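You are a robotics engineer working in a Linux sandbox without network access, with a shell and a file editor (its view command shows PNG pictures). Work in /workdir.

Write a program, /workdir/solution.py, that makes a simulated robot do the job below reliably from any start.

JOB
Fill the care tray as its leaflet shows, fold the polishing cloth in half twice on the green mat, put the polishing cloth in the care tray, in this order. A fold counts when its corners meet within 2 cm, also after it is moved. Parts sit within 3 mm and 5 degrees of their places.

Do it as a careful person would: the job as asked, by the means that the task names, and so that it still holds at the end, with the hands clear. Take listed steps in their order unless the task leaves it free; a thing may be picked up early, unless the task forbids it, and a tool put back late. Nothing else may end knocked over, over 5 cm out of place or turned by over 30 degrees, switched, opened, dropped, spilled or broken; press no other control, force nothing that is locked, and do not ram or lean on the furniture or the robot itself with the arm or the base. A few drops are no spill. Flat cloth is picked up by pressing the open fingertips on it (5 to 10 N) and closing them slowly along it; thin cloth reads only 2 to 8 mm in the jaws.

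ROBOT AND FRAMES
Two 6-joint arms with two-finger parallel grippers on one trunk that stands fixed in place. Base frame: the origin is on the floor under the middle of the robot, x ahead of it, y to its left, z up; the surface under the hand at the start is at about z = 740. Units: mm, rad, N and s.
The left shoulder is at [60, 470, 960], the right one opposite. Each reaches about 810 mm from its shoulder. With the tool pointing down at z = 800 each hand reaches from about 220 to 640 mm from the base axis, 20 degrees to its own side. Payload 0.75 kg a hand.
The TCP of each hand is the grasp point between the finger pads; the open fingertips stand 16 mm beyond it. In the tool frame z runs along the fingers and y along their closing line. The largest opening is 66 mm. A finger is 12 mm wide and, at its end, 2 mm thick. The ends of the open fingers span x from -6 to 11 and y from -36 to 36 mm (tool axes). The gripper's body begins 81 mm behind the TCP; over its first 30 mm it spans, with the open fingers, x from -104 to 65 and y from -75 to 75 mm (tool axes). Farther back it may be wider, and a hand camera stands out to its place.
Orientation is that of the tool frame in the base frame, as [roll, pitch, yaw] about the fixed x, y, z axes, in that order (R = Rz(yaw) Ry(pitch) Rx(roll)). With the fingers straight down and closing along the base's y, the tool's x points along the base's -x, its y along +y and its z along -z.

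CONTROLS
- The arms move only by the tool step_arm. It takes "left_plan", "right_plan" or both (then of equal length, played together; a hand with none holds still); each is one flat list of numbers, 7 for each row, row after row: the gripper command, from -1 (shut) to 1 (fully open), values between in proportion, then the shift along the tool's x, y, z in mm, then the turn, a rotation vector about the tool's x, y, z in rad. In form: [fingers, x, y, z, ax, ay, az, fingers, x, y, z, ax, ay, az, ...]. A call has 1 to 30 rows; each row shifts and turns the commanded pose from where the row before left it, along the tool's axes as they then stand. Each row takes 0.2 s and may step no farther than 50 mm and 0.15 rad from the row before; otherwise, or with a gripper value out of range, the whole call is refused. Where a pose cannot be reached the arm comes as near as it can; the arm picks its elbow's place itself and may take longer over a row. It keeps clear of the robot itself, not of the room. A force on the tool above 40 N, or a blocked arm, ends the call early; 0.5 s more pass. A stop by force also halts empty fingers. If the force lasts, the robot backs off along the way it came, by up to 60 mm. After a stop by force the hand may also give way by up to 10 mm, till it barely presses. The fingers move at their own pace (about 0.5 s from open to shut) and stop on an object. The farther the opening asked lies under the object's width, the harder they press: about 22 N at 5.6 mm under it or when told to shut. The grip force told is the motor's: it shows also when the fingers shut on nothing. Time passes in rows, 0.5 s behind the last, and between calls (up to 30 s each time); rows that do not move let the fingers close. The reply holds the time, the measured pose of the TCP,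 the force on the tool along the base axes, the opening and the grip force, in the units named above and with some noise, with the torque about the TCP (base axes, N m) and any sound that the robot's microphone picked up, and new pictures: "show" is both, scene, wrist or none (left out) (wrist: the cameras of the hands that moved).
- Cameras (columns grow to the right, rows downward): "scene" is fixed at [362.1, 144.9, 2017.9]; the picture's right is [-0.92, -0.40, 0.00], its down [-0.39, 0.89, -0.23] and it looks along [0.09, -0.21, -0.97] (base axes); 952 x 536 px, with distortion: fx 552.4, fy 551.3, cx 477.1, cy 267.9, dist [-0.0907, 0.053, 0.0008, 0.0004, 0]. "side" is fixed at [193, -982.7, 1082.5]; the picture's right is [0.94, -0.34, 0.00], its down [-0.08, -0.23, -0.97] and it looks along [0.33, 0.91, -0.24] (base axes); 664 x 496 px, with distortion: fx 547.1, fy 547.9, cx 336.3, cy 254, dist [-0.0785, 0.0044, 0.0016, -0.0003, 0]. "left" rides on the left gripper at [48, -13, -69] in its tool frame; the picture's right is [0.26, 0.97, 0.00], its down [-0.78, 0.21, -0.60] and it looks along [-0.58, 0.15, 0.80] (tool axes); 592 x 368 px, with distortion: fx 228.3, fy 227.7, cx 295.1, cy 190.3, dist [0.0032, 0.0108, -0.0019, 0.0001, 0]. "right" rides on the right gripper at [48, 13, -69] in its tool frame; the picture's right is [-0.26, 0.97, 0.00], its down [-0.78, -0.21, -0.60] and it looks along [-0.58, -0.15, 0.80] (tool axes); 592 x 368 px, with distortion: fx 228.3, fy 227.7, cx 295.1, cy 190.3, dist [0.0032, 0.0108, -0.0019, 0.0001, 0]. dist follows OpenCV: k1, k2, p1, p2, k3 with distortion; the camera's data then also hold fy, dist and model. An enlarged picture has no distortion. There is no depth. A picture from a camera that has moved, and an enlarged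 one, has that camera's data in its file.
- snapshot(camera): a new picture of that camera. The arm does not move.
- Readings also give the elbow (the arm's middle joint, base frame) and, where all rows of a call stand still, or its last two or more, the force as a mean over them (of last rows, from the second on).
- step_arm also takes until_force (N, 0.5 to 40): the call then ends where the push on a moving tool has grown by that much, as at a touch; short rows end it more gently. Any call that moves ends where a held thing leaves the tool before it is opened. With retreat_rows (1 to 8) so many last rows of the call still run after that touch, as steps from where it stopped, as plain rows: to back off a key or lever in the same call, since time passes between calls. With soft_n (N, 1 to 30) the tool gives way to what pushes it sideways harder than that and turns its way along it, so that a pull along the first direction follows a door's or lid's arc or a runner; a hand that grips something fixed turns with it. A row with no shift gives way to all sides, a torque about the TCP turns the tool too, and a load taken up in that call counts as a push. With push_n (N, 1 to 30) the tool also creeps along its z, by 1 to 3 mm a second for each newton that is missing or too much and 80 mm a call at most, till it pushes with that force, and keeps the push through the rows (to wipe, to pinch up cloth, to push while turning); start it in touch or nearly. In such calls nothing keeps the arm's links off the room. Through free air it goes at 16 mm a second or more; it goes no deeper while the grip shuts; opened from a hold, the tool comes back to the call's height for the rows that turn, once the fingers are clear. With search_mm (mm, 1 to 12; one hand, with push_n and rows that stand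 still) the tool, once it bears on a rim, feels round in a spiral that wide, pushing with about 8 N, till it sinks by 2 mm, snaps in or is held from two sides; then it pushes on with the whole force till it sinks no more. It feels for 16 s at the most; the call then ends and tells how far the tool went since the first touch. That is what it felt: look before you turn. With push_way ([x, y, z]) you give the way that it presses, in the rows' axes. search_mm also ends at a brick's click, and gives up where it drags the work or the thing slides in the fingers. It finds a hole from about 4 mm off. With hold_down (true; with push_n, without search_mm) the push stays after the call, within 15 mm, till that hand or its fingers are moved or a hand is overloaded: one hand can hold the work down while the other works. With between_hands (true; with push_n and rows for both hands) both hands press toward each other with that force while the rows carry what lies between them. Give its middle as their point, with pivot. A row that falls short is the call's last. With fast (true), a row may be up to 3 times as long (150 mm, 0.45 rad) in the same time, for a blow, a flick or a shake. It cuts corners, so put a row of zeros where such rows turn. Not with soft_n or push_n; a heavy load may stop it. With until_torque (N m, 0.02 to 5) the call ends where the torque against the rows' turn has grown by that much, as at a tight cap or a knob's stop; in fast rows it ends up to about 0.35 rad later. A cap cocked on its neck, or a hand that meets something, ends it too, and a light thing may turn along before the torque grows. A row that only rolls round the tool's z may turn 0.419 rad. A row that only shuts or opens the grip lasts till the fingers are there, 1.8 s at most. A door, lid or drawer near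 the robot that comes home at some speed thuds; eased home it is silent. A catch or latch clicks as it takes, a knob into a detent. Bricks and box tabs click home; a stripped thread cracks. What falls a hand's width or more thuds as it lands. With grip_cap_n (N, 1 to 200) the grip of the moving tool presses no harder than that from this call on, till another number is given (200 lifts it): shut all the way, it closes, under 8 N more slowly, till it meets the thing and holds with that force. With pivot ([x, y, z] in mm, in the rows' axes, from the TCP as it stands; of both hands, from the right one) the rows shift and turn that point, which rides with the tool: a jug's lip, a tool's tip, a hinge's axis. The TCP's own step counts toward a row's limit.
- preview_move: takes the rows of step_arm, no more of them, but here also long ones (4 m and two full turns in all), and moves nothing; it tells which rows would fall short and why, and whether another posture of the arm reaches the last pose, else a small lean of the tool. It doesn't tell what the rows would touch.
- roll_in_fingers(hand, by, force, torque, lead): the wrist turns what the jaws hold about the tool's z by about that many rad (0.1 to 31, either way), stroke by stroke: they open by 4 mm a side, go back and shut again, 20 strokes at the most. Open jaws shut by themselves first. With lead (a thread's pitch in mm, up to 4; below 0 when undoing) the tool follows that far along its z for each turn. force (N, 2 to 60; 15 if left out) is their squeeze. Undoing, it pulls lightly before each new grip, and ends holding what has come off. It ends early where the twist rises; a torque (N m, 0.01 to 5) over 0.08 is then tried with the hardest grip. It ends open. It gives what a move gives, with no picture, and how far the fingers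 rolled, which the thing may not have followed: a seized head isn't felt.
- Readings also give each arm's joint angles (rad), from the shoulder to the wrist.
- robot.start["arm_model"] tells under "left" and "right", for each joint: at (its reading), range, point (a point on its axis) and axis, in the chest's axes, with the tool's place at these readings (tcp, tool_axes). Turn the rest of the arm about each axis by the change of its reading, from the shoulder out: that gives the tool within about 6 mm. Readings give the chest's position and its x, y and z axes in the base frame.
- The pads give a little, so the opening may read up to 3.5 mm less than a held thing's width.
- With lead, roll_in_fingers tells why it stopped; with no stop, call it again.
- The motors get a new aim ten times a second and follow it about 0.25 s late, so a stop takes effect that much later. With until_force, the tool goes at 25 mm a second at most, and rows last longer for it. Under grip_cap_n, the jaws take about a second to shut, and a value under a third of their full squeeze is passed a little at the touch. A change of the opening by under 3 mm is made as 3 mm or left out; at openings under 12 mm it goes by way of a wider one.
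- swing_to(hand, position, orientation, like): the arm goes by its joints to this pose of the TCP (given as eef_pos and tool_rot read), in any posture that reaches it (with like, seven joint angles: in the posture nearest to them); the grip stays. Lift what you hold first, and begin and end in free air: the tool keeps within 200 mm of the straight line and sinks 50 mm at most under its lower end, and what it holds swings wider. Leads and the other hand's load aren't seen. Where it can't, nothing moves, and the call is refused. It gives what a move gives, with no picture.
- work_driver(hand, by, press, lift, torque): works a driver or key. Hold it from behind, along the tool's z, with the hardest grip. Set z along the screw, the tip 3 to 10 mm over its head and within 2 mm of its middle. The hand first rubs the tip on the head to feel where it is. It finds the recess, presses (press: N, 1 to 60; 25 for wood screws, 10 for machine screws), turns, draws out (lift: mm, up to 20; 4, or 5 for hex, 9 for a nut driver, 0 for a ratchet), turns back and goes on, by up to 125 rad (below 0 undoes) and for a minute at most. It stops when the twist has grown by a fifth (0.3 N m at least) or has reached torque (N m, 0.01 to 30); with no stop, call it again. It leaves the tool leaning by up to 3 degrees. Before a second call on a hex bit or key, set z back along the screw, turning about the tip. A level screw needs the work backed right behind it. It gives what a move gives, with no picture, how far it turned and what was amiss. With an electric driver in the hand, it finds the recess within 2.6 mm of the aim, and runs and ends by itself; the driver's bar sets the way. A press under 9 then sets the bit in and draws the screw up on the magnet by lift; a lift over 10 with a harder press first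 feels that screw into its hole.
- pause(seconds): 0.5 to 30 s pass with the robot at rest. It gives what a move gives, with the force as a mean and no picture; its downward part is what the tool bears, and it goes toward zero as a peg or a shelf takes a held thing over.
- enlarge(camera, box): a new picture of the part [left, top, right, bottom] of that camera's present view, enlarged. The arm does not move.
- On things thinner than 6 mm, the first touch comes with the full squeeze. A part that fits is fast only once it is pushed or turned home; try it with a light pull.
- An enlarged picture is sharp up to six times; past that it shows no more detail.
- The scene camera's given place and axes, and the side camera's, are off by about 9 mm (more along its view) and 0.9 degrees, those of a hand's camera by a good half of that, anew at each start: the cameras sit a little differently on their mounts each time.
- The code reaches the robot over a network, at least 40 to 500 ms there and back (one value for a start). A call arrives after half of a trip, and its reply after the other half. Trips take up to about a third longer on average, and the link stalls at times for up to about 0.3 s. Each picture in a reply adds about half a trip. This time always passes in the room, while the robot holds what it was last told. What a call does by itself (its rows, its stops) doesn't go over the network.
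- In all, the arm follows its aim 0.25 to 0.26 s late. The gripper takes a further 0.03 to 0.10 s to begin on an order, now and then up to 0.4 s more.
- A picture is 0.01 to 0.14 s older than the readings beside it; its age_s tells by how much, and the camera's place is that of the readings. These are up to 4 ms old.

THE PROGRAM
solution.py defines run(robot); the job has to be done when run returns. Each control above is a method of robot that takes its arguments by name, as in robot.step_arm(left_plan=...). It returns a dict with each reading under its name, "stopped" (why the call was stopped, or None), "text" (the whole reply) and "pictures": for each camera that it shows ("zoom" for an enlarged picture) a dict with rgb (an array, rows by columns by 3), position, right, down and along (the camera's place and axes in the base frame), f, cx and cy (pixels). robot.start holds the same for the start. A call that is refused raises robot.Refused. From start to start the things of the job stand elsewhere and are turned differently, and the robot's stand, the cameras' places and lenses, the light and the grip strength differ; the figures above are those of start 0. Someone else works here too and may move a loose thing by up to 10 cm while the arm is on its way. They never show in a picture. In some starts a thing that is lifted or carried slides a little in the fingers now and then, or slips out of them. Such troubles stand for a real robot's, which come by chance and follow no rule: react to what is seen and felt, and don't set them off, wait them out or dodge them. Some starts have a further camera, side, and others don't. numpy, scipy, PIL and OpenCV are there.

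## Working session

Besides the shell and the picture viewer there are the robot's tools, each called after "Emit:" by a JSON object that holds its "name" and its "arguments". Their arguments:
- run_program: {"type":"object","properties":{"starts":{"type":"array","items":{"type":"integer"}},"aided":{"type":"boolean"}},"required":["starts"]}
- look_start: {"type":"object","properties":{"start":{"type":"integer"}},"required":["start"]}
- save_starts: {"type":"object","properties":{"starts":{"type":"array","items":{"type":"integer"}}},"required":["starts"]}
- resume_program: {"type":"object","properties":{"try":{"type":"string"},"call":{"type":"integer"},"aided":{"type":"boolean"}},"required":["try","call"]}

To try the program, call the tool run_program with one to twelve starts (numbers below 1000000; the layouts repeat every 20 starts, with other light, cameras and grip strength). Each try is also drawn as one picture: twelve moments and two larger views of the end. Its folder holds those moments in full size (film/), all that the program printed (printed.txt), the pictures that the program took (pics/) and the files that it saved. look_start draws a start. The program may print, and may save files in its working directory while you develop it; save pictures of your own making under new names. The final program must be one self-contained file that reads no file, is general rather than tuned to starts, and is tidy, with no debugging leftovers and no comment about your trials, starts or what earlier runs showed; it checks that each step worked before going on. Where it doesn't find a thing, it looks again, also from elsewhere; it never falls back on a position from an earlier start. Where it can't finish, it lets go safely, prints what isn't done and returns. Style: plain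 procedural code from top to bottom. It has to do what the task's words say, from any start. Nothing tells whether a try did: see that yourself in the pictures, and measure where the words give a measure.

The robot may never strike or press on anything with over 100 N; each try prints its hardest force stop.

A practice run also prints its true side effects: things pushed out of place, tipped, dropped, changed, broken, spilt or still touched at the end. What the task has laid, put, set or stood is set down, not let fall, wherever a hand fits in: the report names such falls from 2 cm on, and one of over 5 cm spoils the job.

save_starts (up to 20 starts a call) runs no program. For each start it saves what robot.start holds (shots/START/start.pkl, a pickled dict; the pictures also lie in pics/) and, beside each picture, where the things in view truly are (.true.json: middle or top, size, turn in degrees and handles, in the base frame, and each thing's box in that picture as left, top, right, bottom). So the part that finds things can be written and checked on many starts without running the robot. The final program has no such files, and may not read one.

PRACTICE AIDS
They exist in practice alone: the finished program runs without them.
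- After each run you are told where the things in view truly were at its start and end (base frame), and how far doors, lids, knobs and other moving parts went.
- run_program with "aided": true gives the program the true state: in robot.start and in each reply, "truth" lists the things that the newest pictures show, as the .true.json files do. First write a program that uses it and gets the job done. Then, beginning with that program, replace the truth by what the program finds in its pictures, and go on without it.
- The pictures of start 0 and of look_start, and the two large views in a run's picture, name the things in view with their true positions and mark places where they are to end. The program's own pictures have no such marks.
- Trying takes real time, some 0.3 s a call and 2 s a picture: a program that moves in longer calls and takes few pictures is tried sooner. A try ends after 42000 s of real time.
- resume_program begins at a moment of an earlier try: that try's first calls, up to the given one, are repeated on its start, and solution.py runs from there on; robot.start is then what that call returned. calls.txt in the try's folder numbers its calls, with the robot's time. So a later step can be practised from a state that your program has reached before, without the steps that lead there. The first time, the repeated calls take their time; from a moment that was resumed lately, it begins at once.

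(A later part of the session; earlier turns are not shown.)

View /workdir/v/a.png

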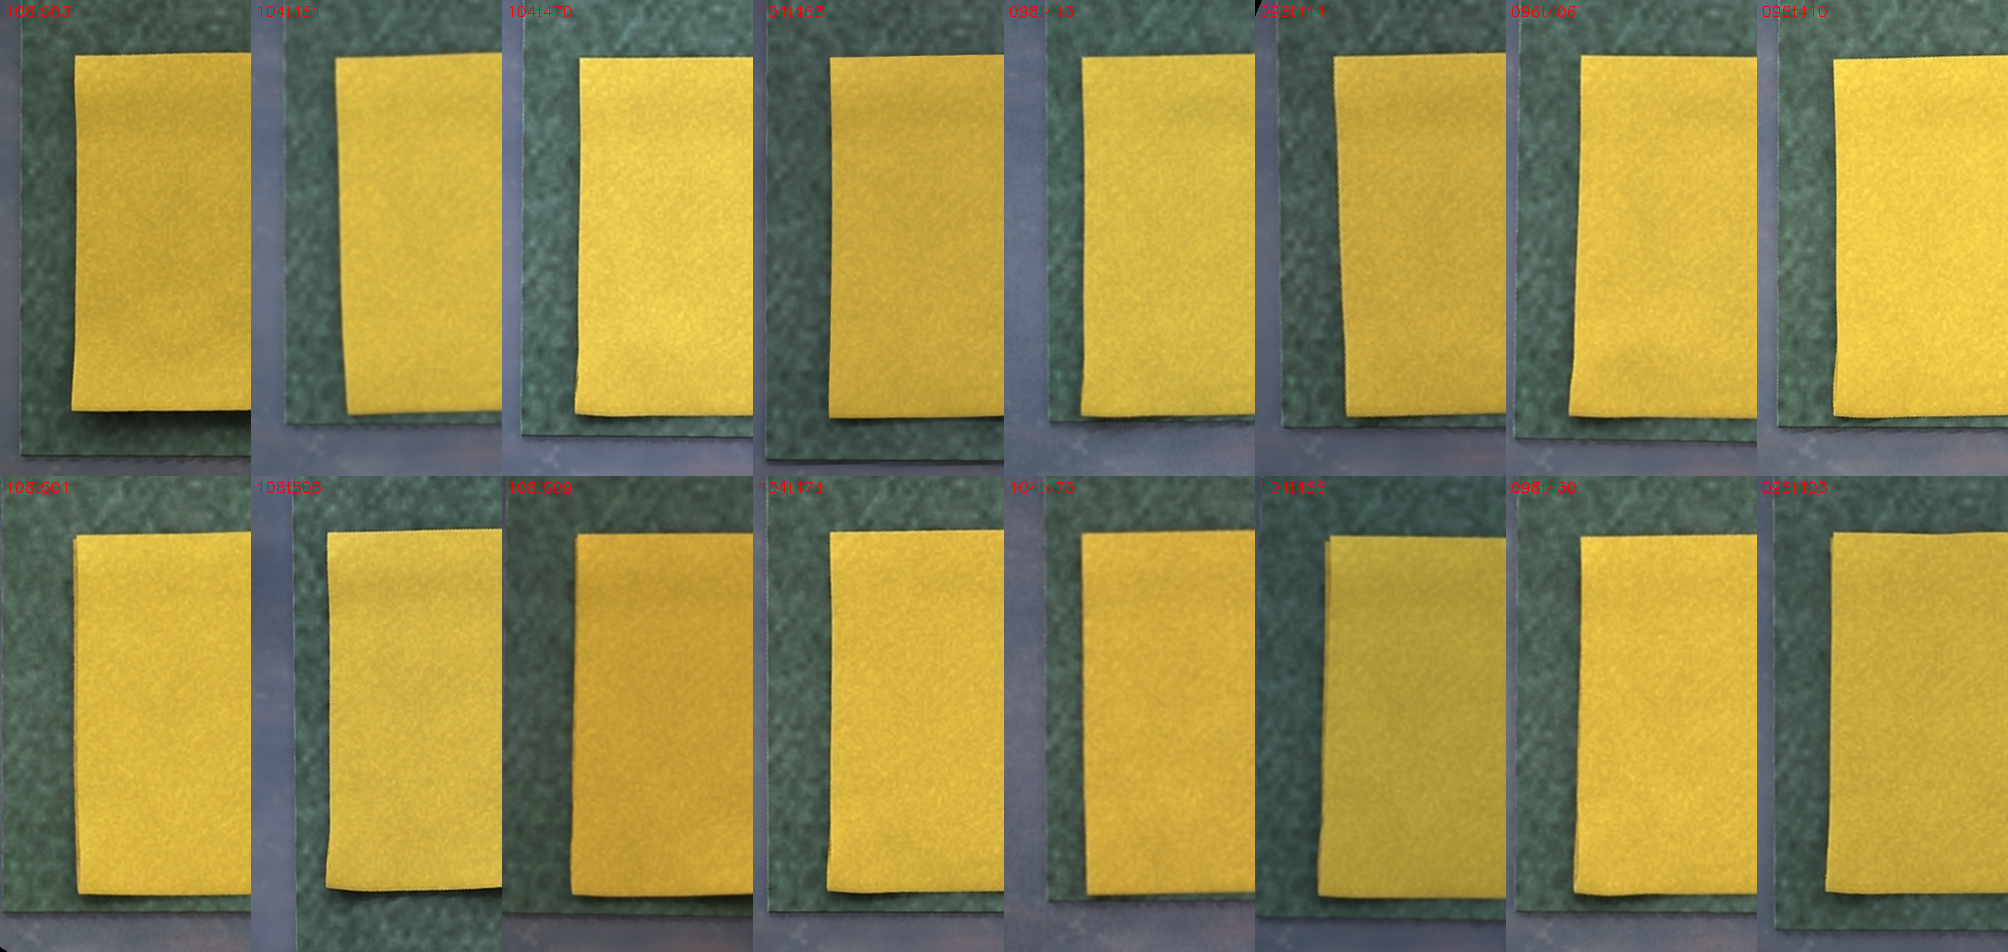

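```bash
cd /workdir; cmp solution.py cand_107.py && echo same; wc -l s*.py; cat s6_cloth.py
```

```text
same
   156 s0_head.py
   221 s1_arm.py
   293 s2_eye.py
   163 s3_survey.py
   272 s4_parts_eye.py
   513 s5_parts.py
   480 s6_cloth.py
    44 s7_run.py
  2095 solution.py
  4237 total
# ---------------------------------------------------------------- seeing the cloth

def cloth_points(w, view, middle, half, step):
    """The points of a level grid that the cloth covers in this picture."""
    grid = ground_grid(middle, half, step, bench_z(w) + CLOTH_TOP)
    patch = ndimage.binary_opening(is_cloth(w, view, grid), np.ones((3, 3)))
    return grid[ndimage.binary_fill_holes(largest_patch(ndimage.binary_closing(patch, iterations=round(5 / step))))]


def cloth_outline(w, middle, half):
    """The cloth within this part of the bench: its corners (near left, near right, far right, far left) and points."""
    view = look(w, "scene", ground_grid(middle, half, 20, middle[2]).reshape(-1, 3))
    points = cloth_points(w, view, middle, half, 0.7)
    if len(points) < 3000:
        raise Setback("the cloth was not found")
    yaw = wrap(np.radians(cv2.minAreaRect(points[:, :2].astype(np.float32))[2]), np.pi / 2)
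    corners = np.array([points[(points @ heading(yaw + np.radians(angle))).argmax()] for angle in (135, -135, -45, 45)])
    note('   cloth', carry(np.linalg.inv(mat_pose(w)), corners)[:, :2].round().astype(int).tolist(), 'area', round(len(points) * 0.49 / 100))
    return corners, points


def see_cloth(w):
    """Find the whole cloth, with both hands out of the way."""
    for hand in HANDS:
        park(w, hand)
    points = cloth_points(w, look(w, "scene"), mat_pose(w)[:3, 3], (350, 600), 3)
    if len(points) < 300:
        raise Setback("the cloth was not found")
    return cloth_outline(w, (points.min(0) + points.max(0)) / 2, np.ptp(points, axis=0)[:2] / 2 + 25)


def cloth_shape(w, corners, points):
    """How far the work on the cloth has come, going by its outline."""
    share = len(points) * 0.7 ** 2 / CLOTH_SIZE ** 2
    width = np.linalg.norm(corners[[0, 2]] - corners[[1, 3]], axis=1).mean() / CLOTH_SIZE
    depth = np.linalg.norm(corners[[0, 2]] - corners[[3, 1]], axis=1).mean() / CLOTH_SIZE
    in_tray = carry(np.linalg.inv(tray_pose(w)), points)
    if share > 0.8:
        return "flat"
    if 0.4 < share < 0.6 and width > 0.88 and depth < 0.62:
        return "folded once"
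    if 0.18 < share < 0.34 and max(width, depth) < 0.65:
        inside = (np.abs(in_tray[:, :2]) < np.add(TRAY_HALF, 3)).all(1) & (in_tray[:, 0] > INSERT_END - 10)
        return "in the tray" if inside.mean() > 0.97 else "folded twice"
    return "rumpled"


def check_unmoved(w, points):
    """Make sure that no cloth shows outside the place where it was seen."""
    grid = ground_grid((points.min(0) + points.max(0)) / 2, np.ptp(points, axis=0)[:2] / 2 + 50, 2, points[0, 2])
    view = look(w, "scene", grid[::10, ::10].reshape(-1, 3))
    yellow = grid[ndimage.binary_opening(is_cloth(w, view, grid), np.ones((3, 3)))]
    outside = (cKDTree(points[::7]).query(yellow)[0] > 7).sum() * 2 ** 2
    note('   outside', outside)
    if outside > 600:
        raise Setback("the cloth has been moved")


def on_outline(points, spot, inward):
    """This spot, moved along `inward` onto the mat at the cloth's outermost edge."""
    near = points[np.abs((points - spot) @ np.cross(UP, inward)) < 10]
    return spot + inward * ((near - spot) @ inward).min() + UP * (MAT_TOP - CLOTH_TOP)


def leftward_of(w, corners):
    """The way across the twice folded cloth from its open side: as it was folded, unless it has been turned since."""
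    seen = unit(corners[[0, 3]].mean(0) - corners[[1, 2]].mean(0))
    return w.leftward if seen @ w.leftward > 0.995 else seen


def open_corner(w, corners, points, inward):
    """A frame on the mat at the cloth's far right corner, with x pointing away along its right edge and y inward."""
    far, near = np.cross(inward, UP), points[np.linalg.norm(points - corners[2], axis=1) < 45]
    place = far * (near @ far).max() + inward * (near @ inward).min() + UP * (bench_z(w) + MAT_TOP)
    return frame(place, np.c_[far, inward, UP])


def read_layers(w, view, corner):
    """Seen from outside, each layer's hem is a step from dark to bright, and the top layer's is the innermost.

    Returns the top layer's corner, and how far inward the next hem lies, both from the outermost corner."""
    local = ground_grid((-18, 20), (32, 36), 0.25, 5)
    xs, ys, grid = local[:, 0, 0], local[0, :, 1], carry(corner, local)
    cloth = largest_patch(ndimage.binary_opening(is_cloth(w, view, grid), iterations=4))
    shade = np.nan_to_num(colours_at(view, grid)[..., :2].mean(-1))
    sharp, soft = (ndimage.gaussian_filter(shade, (4, width), order=(0, 1)) for width in (1.6, 8))
    labels, _ = ndimage.label((sharp - soft > 0.01) & ndimage.binary_dilation(cloth, iterations=5))
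    lengths = np.array([0] + [np.ptp(xs[rows]) for rows, _ in ndimage.find_objects(labels)])
    hems = lengths[labels] > 12
    innermost = np.where(hems, ys, -99).max(1)
    end = np.argmax(np.r_[(np.diff(innermost) < -2) & (xs[1:] > -30), True]) - 4
    if innermost[end] == -99 or cloth[-1].any() or cloth[:, 0].any():
        raise Setback("the cloth's corner is not where it was")
    outermost = np.array([xs[cloth.any(1)].max(), ys[cloth[xs > -25].any(0)].min()])
    second = ys[hems[end - 20] & (ys < innermost[end - 20] - 3.5)].max(initial=outermost[1])
    return (xs[end], innermost[end] - 2.7) - outermost, max(0, second - 1.5 - outermost[1])


# ---------------------------------------------------------------- gripping the cloth

def can_follow(w, hand, poses, gap):
    """Whether the arm can pass through these poses with the hand's body clear of everything."""
    points = hand_points(gap)
    body = points[points[:, 2] < -20]
    steps = [(start, difference(end, start)) for start, end in zip(poses, poses[1:])]
    way = [nudged(start, step * share) for start, step in steps
           for share in np.linspace(0, 1, 2 + int(np.linalg.norm(step[:3]) / 15))]
    return (within_reach(w, hand, poses[0]) and all(reach_to_spare(w, hand, pose, True) > 12 for pose in way)
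            and all(room_around(w, carry(pose, body)) > 7 for pose in way[::2]))


def pressing(w, hand, force):
    """The options for pressing down, and a little toward the shoulder, or the soft arm would skid outward."""
    pose = true_pose(w, hand)
    way = unit(-UP - 0.45 * heading(bearing(pose[:3, 3] - w.arms[hand].shoulder))) @ pose[:3, :3]
    return dict(push_n=force, push_way=[float(value) for value in way])


def hover(w, hand, pose, opening):
    w.arms[hand].gap, above = opening, shifted(pose, UP * 18)
    if np.linalg.norm(difference(above, true_pose(w, hand))[:3]) > 8:
        travel(w, hand, above)


def land(w, hand, pose):
    """Bring the hovering fingertips down on this pose till they touch, and again if they are off it."""
    aim = pose
    for attempt in range(4):
        if attempt:
            glide(w, {hand: [shifted(true_pose(w, hand), UP * 35), shifted(aim, UP * 18)]}, 8)
        glide(w, {hand: [shifted(aim, UP * 7)]}, 4)
        glide(w, {hand: [shifted(aim, -UP * 5)]}, 3, until_force=4)
        miss = (true_pose(w, hand) - pose)[:3, 3] * [1, 1, 0]
        note('   land', hand, (miss @ pose[:3, :2]).round(1))
        if (np.abs(miss @ pose[:3, :2]) < (3.5, 2.2)).all():
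            return
        aim = shifted(aim, -0.6 * miss)


def shut_on_cloth(w, hand, thinnest, thickest, force):
    """Ease the push, so that the fingers can slide, and shut them fully. Returns whether they hold the cloth."""
    arm = w.arms[hand]
    note('   closed', w.reading[hand + "_finger_gap"], round(w.reading[hand + '_finger_force']))
    waiting = w.reading[hand + "_finger_gap"] * (w.reading[hand + "_finger_force"] < 5)
    set_gap(w, {hand: [waiting] * 3 + [0, 0]}, **pressing(w, hand, force))
    if w.reading[hand + "_finger_force"] < 15 or w.reading[hand + "_finger_gap"] > thickest:
        note('   weak', w.reading[hand + "_finger_gap"], w.reading[hand + "_finger_force"])
        set_gap(w, {hand: [w.reading[hand + "_finger_gap"] + 4.5, 0, 0]})
    note('   shut', w.reading[hand + "_finger_gap"], round(w.reading[hand + '_finger_force']))
    if not thinnest < w.reading[hand + "_finger_gap"] < thickest:
        set_gap(w, {hand: [30, 30]})
        return False
    arm.load, arm.trail = w.reading[hand + "_finger_gap"], [true_pose(w, hand)]
    return True


def pinch(w, hand, pose):
    """Press the open fingertips on flat cloth and close them slowly along it."""
    for opening in PINCH_OPENINGS:
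        hover(w, hand, pose, opening)
        land(w, hand, pose)
        gaps = [*closing(opening, 10.5), 0, 0]
        play(w, {hand: [true_pose(w, hand)] * len(gaps)}, {hand: gaps}, **pressing(w, hand, 9.0))
        if shut_on_cloth(w, hand, 1.2, 5.5, 1.0):
            return
    raise Setback(f"the {hand} hand did not get the cloth")


def fingertips(w, hand, inward):
    """The outer and the inner fingertip."""
    tips = carry(true_pose(w, hand), [(0, side * w.reading[hand + "_finger_gap"] / 2, 0) for side in (1, -1)])
    return tips[np.argsort(tips @ inward)]


def rocked(pin, inward, axes, gap, climb):
    """The pose with the inner fingertip at `pin`, and by `climb` higher than the outer one."""
    tilt = turn(np.cross(inward, UP) * np.arcsin(climb / gap))
    return frame(pin - tilt @ inward * gap / 2, tilt @ axes)


def closing(first, last):
    """Openings from the first to the last, in steps that the gripper does not leave out."""
    return np.linspace(first, last, 1 + int((first - last) / 3.3))


def rock(w, hand, inward, floor, steps, force, shut=False):
    """While pressing, close toward the inner fingertip, with the outer one at the height `floor`.

    A step gives the opening, how much higher the inner tip is, and how far it is aimed inward.
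    Returns the height at which the outer tip ends."""
    outer, inner = fingertips(w, hand, inward)
    level = turn(np.cross(UP, inward) * np.arcsin(unit(inner - outer)[2])) @ true_pose(w, hand)[:3, :3]
    track = [rocked(np.r_[inner[:2], floor + climb] + inward * ahead, inward, level, gap, climb)
             for gap, climb, ahead in steps]
    gaps = [gap for gap, _, _ in steps]
    if shut:
        track, gaps = track + track[-1:] * 2, gaps + [0, 0]
    play(w, {hand: track}, {hand: gaps}, **pressing(w, hand, force))
    return fingertips(w, hand, inward)[0, 2]


def scoop_pose(edge, inward, axes, layers, opening):
    """The pose in which a scoop at this point of the lowest layer's edge begins, with the inner fingertip down."""
    pin = edge + inward * (SCOOP_DEPTHS[layers] + 3.5) + UP * LAYER * layers
    return rocked(pin, inward, axes, opening, LAYER * layers - 2.5)


def scoop(w, hand, points, edge, inward, axes, layers, opening):
    """Take all layers at their edge, and lift it a little.

    The inner fingertip feels how thick they are. The outer one slides along the mat up to them.
    Then the inner one pins them, so that they rise into a ridge, and comes off before the fingers shut on that."""
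    hover(w, hand, scoop_pose(edge, inward, axes, layers, opening), opening)
    check_unmoved(w, points)
    land(w, hand, scoop_pose(edge, inward, axes, layers, opening))
    _where = lambda tag: note('  ', tag, ((fingertips(w, hand, inward) - edge) @ inward).round(1), (fingertips(w, hand, inward)[:, 2] - bench_z(w) - MAT_TOP).round(1), w.reading[hand + '_force'][2]) or _close(w, hand)
    set_gap(w, {hand: [opening] * 5}, **pressing(w, hand, 3.5))
    _where('felt')
    top, thick, clear, depth = fingertips(w, hand, inward)[1, 2], LAYER * layers, 6.0, SCOOP_DEPTHS[layers]
    floor = rock(w, hand, inward, top - thick, [(gap, clear, 0) for gap in [*closing(opening, depth), depth]], 3.5)
    thick, slack = np.clip(top - floor, 0.6 * thick, 1.6 * thick), 0.3 * layers - 0.8
    _where(f'jog {top - floor:.1f}')
    lack = np.clip(depth - (fingertips(w, hand, inward)[1] - edge) @ inward, -5, 4)
    lack *= abs(lack) > 1.5 and layers == 4
    gaps = [depth + 2 * lack] * 2 + list(closing(depth + 2 * lack, 14.6)) + [14.6]
    climbs = thick + np.interp(gaps, (14.6, 18, 25), (2.5, 0.9 + slack, slack))
    aims = lack + np.clip(1.5 * np.arange(len(gaps)) - 3, 0, {2: 0.5, 4: 3}[layers])
    rock(w, hand, inward, floor, [(gaps[0], clear, lack), *zip(gaps, climbs, aims)], 9.0, shut=layers == 2)
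    _where('swept')
    thinnest, push = {2: (1.2, 2.5), 4: (3.25, 1.0)}[layers]
    if not shut_on_cloth(w, hand, thinnest, 8.6, push):
        raise Setback(f"the {hand} hand did not get the cloth")
    _close(w, hand)
    glide(w, {hand: [shifted(true_pose(w, hand), UP * 15 + inward * 4)]}, 8)
    note('   lifted', w.reading[hand + '_finger_gap'], round(w.reading[hand + '_finger_force']))
    if w.reading[hand + "_finger_gap"] < thinnest:
        raise Setback(f"a layer of the cloth slid out of the {hand} hand")


def release(w, paths, opening):
    """Open the fingers only a little, so that the layers stay, and take them away through these poses."""
    set_gap(w, {hand: np.linspace(opening / 2.7, opening, 4) for hand in paths})
    glide(w, paths, 12)


def put_cloth_back(w):
    """Each hand that still holds the cloth goes back the way that it came, and lets go."""
    holders = [hand for hand in HANDS if w.arms[hand].load and not w.arms[hand].holds]
    if holders:
        trails = {hand: w.arms[hand].trail for hand in holders}
        count = min(len(trail) for trail in trails.values())
        ways = {hand: trail[::-1][:count - 1] + [shifted(trail[0], UP * 5)] for hand, trail in trails.items()}
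        try:
            glide(w, ways, 12)
        finally:
            release(w, {hand: [true_pose(w, hand) @ frame(UP * -40)] for hand in holders}, 26)


# ---------------------------------------------------------------- folding

def first_way(w, hand, grip, half, offset):
    """The price of the least leaning poses by which a hand takes its end of the middle line to the front, and these."""
    side = SIDE[hand]
    for price, first, last in sorted((abs(first - 20) + abs(last - 20) + abs(first - last), first, last)
                                     for first in range(16, 45, 4) for last in range(4, 29, 4)):
        poses = [grip @ frame(0, turn([0, -np.radians(first), 0]))]
        for x, z, tilt, slack in FIRST_FOLD:
            lean = np.radians(np.interp(x, (-60, 10), (last, first)))
            axes = turn([0, -np.radians(tilt), 0]) @ hand_axes(-side * np.pi / 2, lean)
            poses.append(mat_pose(w) @ frame(offset + (x, side * (half - slack), z), axes))
        poses.insert(-1, poses[-2] @ frame(UP * -35))
        if can_follow(w, hand, poses, 30):
            return price, poses
    return np.inf, None


def plan_first_fold(w, corners):
    """Each hand's poses for the first fold, placed so that the later steps are within reach too."""
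    middles = {"left": corners[[0, 3]].mean(0), "right": corners[[1, 2]].mean(0)}
    across, leftward = unit(middles["left"] - middles["right"]), mat_pose(w)[:3, 1]
    size = np.linalg.norm(corners[[0, 1]] - corners[[3, 2]], axis=1).mean()
    grips = {hand: frame(middles[hand] - side * PINCH_INSET * across, hand_axes(bearing(-side * across)))
             for hand, side in SIDE.items()}
    best = (np.inf, None)
    for shift in (10, 20, 0, -10, -20):
        offset = np.array([max(-10, NEAREST_CREASE - w.state[0] - FIRST_FOLD[-2][0]), shift, 0])
        middle = carry(mat_pose(w), offset + (FIRST_FOLD[-2][0] + 56, 0, MAT_TOP))
        later = second_way(w, middle + leftward * CLOTH_SIZE / 2, -leftward, CLOTH_SIZE)[0]
        later += 2 * np.degrees(stowing_way(w, middle - leftward * CLOTH_SIZE / 2, leftward, 0, SCOOP_OPENING)[0])
        if later < best[0]:
            ways = {hand: first_way(w, hand, grips[hand], size / 2 - PINCH_INSET + 5, offset) for hand in HANDS}
            price = later + sum(price for price, _ in ways.values()) + abs(shift - 14) / 2
            note('   plan', offset, round(later, 1), [price for price, _ in ways.values()])
            best = min(best, (price, {hand: poses for hand, (_, poses) in ways.items()}), key=lambda plan: plan[0])
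    if best[1] is None:
        raise Stuck("the cloth is out of reach")
    return best[1]


def fold_first(w, corners, points):
    """Pinch both ends of the middle line, lift till the halves hang together, and lay them down toward the robot."""
    ways = plan_first_fold(w, corners)
    for hand in HANDS:
        hover(w, hand, ways[hand][0], PINCH_OPENINGS[0])
    check_unmoved(w, points)
    for hand in HANDS:
        pinch(w, hand, ways[hand][0])
    glide(w, {hand: [shifted(true_pose(w, hand), UP * 90), ways[hand][1]] for hand in HANDS}, 15)
    note('   hang', np.linalg.norm((true_pose(w, 'left') - true_pose(w, 'right'))[:3, 3]).round(1), [w.reading[h + k] for h in HANDS for k in ('_finger_gap', '_finger_force')])
    _hang(w)
    glide(w, {hand: ways[hand][1:6] for hand in HANDS}, 12)
    glide(w, {hand: ways[hand][6:7] for hand in HANDS})
    release(w, {hand: [true_pose(w, hand) @ frame(UP * -35), ways[hand][-1]] for hand in HANDS}, 22)


def folding_poses(goal, inward, lean, tilt):
    """Poses that carry the gripped edge over to the point `goal` of the other one. The last two unroll the hem."""
    steps = [(243, 40, 0.15), (203, 78, 0.35), (153, 105, 0.55), (100, 72, 0.8), (50, 18, 1), (29, 38, 1), (14, 53, 1)]
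    yaw = bearing(inward) + np.pi / 2
    return [frame(goal - back * inward + UP * z, hand_axes(yaw, *np.radians([lean, -tilt * share])))
            for back, z, share in steps]


def second_way(w, edge, inward, length):
    """The best way to fold this edge of the strip over: price, hand, lean, tilt, and how far to pull it back first."""
    choices = [("left", tilt, pull) for tilt in range(0, 37, 6) for pull in (0, 30, 60, 90)]
    choices += [("right", tilt, 0) for tilt in (-12, 0, 12)]
    ways = [(1.5 * lean + abs(tilt + 12) + pull / 10, hand, lean, tilt, pull)
            for lean in range(0, 31, 6) for hand, tilt, pull in choices]
    for price, hand, lean, tilt, pull in sorted(ways):
        axes, goal = hand_axes(bearing(inward) + np.pi / 2, np.radians(lean)), edge + (length - pull) * inward
        first = scoop_pose(edge, inward, axes, 2, SCOOP_OPENING)
        last = rocked(edge + inward * 40, inward, axes, 14.6, 4.5)
        swept = carry(frame(edge - inward * pull + UP * 10, first[:3, :3]), [(x, 0, 0) for x in range(-80, 81, 20)])
        if pull and not (within_reach(w, "right", frame(goal, hand_axes(0.0))) and room_around(w, swept) > 10):
            continue
        if can_follow(w, hand, [first, last] + folding_poses(goal, inward, lean, tilt), 50):
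            return price, hand, lean, tilt, pull
    return np.inf, None, 0, 0, 0


def fold_second(w, corners, points):
    """Scoop up the middle of the left edge, both layers, and carry it over to the right one."""
    inward = unit(corners[2] - corners[3])
    edge = on_outline(points, corners[[0, 3]].mean(0), inward)
    goal = on_outline(points, corners[[1, 2]].mean(0), -inward)
    _, hand, lean, tilt, pull = second_way(w, edge, inward, (goal - edge) @ inward)
    if hand is None:
        raise Stuck("the folded cloth is out of reach")
    note('fold 2:', hand, 'lean', lean, 'tilt', tilt, 'pull', pull, 'length', round((goal - edge) @ inward))
    scoop(w, hand, points, edge, inward, hand_axes(bearing(inward) + np.pi / 2, np.radians(lean)), 2, SCOOP_OPENING)
    thin = w.reading[hand + "_finger_gap"] < 3.6
    if thin and not w.scooped_again:
        w.scooped_again = True
        raise Setback(f"the {hand} hand may hold only the upper layer")
    aside = (true_pose(w, hand)[:3, 3] - edge) @ np.cross(UP, inward)
    if pull:
        glide(w, {hand: [shifted(true_pose(w, hand), -inward * pull - UP * 3)]}, 10)
        corners, points = cloth_outline(w, goal - inward * (pull + 40), (100, 90))
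        inward = unit((corners[[1, 2]].mean(0) + aside * np.cross(UP, inward) - true_pose(w, hand)[:3, 3]) * [1, 1, 0])
        before = goal  # DEV
        goal = on_outline(points, corners[[1, 2]].mean(0), -inward)
        note('   pulled', (goal - before).round(), 'yaw', np.degrees(bearing(inward)).round(1), 'taut', ((goal - true_pose(w, hand)[:3, 3]) @ inward).round(1)); _judge(w, 'FOLD1')
    w.lower_edge, w.leftward, w.overhang = goal, -inward, None
    poses = folding_poses(goal + aside * np.cross(UP, inward) - 10 * thin * inward, inward, lean, tilt)
    glide(w, {hand: poses[:-2]}, 12)
    note('   laid', (true_pose(w, hand) - poses[-3])[:3, 3].round(), w.reading[hand + '_finger_gap'])
    set_gap(w, {hand: np.linspace(12, 32, 4)})
    glide(w, {hand: poses[-2:]}, 12)


def leaning_to_reach(w, base, spot, yaw):
    """The least leaning pose in which the right hand reaches this spot of the frame `base`."""
    for lean in np.radians(np.arange(0, 43, 6)):
        pose = base @ frame(spot, hand_axes(yaw, lean))
        if can_follow(w, "right", [pose, shifted(pose, UP * 30)], w.arms["right"].gap):
            return pose
    raise Setback("the cloth's corner is out of reach")


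def drag(w, spot, shift, corner):
    """Slide the upper layers over the lower ones, under the shut fingertips of the right hand."""
    hand = "right"
    w.arms[hand].gap = 0.0
    pose = leaning_to_reach(w, corner, spot, 0)
    travel(w, hand, shifted(pose, UP * 22))
    glide(w, {hand: [shifted(pose, UP * 14)]}, 4)
    glide(w, {hand: [pose]}, 3, until_force=3)
    first = true_pose(w, hand)  # DEV
    goal, stroke = true_pose(w, hand)[:3, 3] + shift, shift + 4 * unit(shift) + 2 * corner[:3, 0]
    for _ in range(3):
        glide(w, {hand: [shifted(true_pose(w, hand), stroke)]}, 3, **pressing(w, hand, 2.0))
        note('   drawn', (shift @ corner[:3, :2]).round(), ((true_pose(w, hand) - first)[:3, 3] @ corner[:3, :3]).round(1), 'z', round(first[2, 3] - corner[2, 3], 1))
        stroke = (goal - true_pose(w, hand)[:3, 3]) * [1, 1, 0]
        if stroke @ unit(shift) < 2.5:
            break
    glide(w, {hand: [shifted(true_pose(w, hand), UP * 30)]}, 8)


def square_cloth(w):
    """Look at the four corners from close by. If they lie apart, slide the upper two toward the lower two."""
    corners, points = see_cloth(w)
    if w.overhang is None:
        unmoved = np.linalg.norm(w.lower_edge + 75 * w.leftward - corners.mean(0)) < 25
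        outermost = on_outline(points, w.lower_edge, w.leftward) if unmoved else w.lower_edge
        w.overhang = np.clip((w.lower_edge - outermost) @ w.leftward, -3, 30)
    for enough in (13, 16, 18, 20, np.inf):
        corner = open_corner(w, corners, points, leftward_of(w, corners))
        if enough > 13: _judge(w, f'FOLD2 sq{enough}')  # DEV
        w.arms["right"].gap = OPEN
        travel(w, "right", leaning_to_reach(w, corner, (-22, 15, 50), np.pi / 2))
        view = look(w, "right", carry(corner, [(x, y, z) for x in (-60, 14) for y in (-16, 56) for z in (0, 12)]))
        _keep_corner(w, view, corner, enough)
        top, second = read_layers(w, view, corner)
        short, beyond = top[1] - max(0, w.overhang), max(0, w.overhang) - second
        apart = np.hypot(top[0], max(short, beyond + 4))
        shift = np.array([max(0, -8 - top[0]), min(1 + (beyond - short) / 2, np.inf if beyond > 12 else 0), 0])
        note('   layers', top, round(second, 1), 'overhang', round(w.overhang, 1), 'shift', shift[:2].round(), 'apart', round(apart, 1))
        if apart < enough or np.linalg.norm(shift) < 3.5:
            break
        drag(w, (top[0] - 28, top[1] + 25, 0), corner[:3, :3] @ shift, corner)
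        w.overhang -= max(0, shift[1])
        corners, points = see_cloth(w)
    if apart > 20:
        print("The cloth's corners could not be brought within 2 cm of each other.")


def stowing_way(w, edge, inward, aside, opening):
    """The least lean with which the right hand can take the folded cloth to the bay, and its poses."""
    yaw = bearing(inward) - np.pi / 2
    lifts = [(45, 45, 12), (65, 100, 15), (60, 160, 15)]
    steps = [(55, 160, 15), (58, 112, 17), (26, 80, 20), (-12, 56, 22), (-46, 38, 22)]
    for lean in np.radians([0, 6, 12, 18, 24, 30, 38]):
        poses = [scoop_pose(edge, inward, hand_axes(yaw, lean), 4, opening)]
        poses += [frame(edge + along * inward + UP * z, hand_axes(yaw, lean, np.radians(tilt)))
                  for along, z, tilt in lifts]
        poses += [tray_pose(w) @ frame((BAY_MIDDLE + aside, y, TRAY_FLOOR + z), hand_axes(0, lean, np.radians(tilt)))
                  for y, z, tilt in steps]
        if can_follow(w, "right", poses[:4], opening) and can_follow(w, "right", poses[3:], 32):
            return lean, poses
    return np.inf, None


def stow_cloth(w, corners, points):
    """Scoop up all four layers at their open side, let them hang over the bay and lay them down in it."""
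    hand, inward = "right", leftward_of(w, corners)
    edge = on_outline(points, corners[[1, 2]].mean(0) + np.cross(inward, UP), inward) + w.overhang * inward
    opening, aside = min(OPEN, SCOOP_OPENING + max(0, w.overhang - 3)), (edge - corners.mean(0)) @ np.cross(inward, UP)
    see_tray(w)
    lean, poses = stowing_way(w, edge, inward, aside, opening)
    if poses is None:
        raise Stuck("the folded cloth is out of reach")
    note('carry: lean', np.degrees(lean).round(), 'overhang', round(w.overhang, 1))
    planned = tray_pose(w)
    scoop(w, hand, points, edge, inward, hand_axes(bearing(inward) - np.pi / 2, lean), 4, opening)
    glide(w, {hand: poses[1:4]}, 15)
    track_tray(w)
    note('   tray', difference(tray_pose(w), planned)[[0, 1, 5]] * [1, 1, 57])
    poses = [tray_pose(w) @ np.linalg.inv(planned) @ pose for pose in poses]
    glide(w, {hand: poses[4:5]}, 15)
    note('   over', w.reading[hand + '_finger_gap'])
    glide(w, {hand: poses[5:]}, 10)
    release(w, {hand: [true_pose(w, hand) @ frame(UP * -60)]}, 32)


def change_cloth(w, work, before, after):
    """Do this work on the cloth, if it has the shape for it, and see what has come of it."""
    corners, points = see_cloth(w)
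    if cloth_shape(w, corners, points) == before:
        try:
            work(w, corners, points)
        finally:
            put_cloth_back(w)
        corners, points = see_cloth(w)
    shape = cloth_shape(w, corners, points)
    _judge(w, {'folded once': 'FOLD1', 'folded twice': 'FOLD2', 'in the tray': 'BAY'}[after])
    if shape == before:
        raise Setback(f"the cloth is still {before}")
    if shape != after:
        raise Stuck(f"the cloth is {shape} instead of {after}")
```

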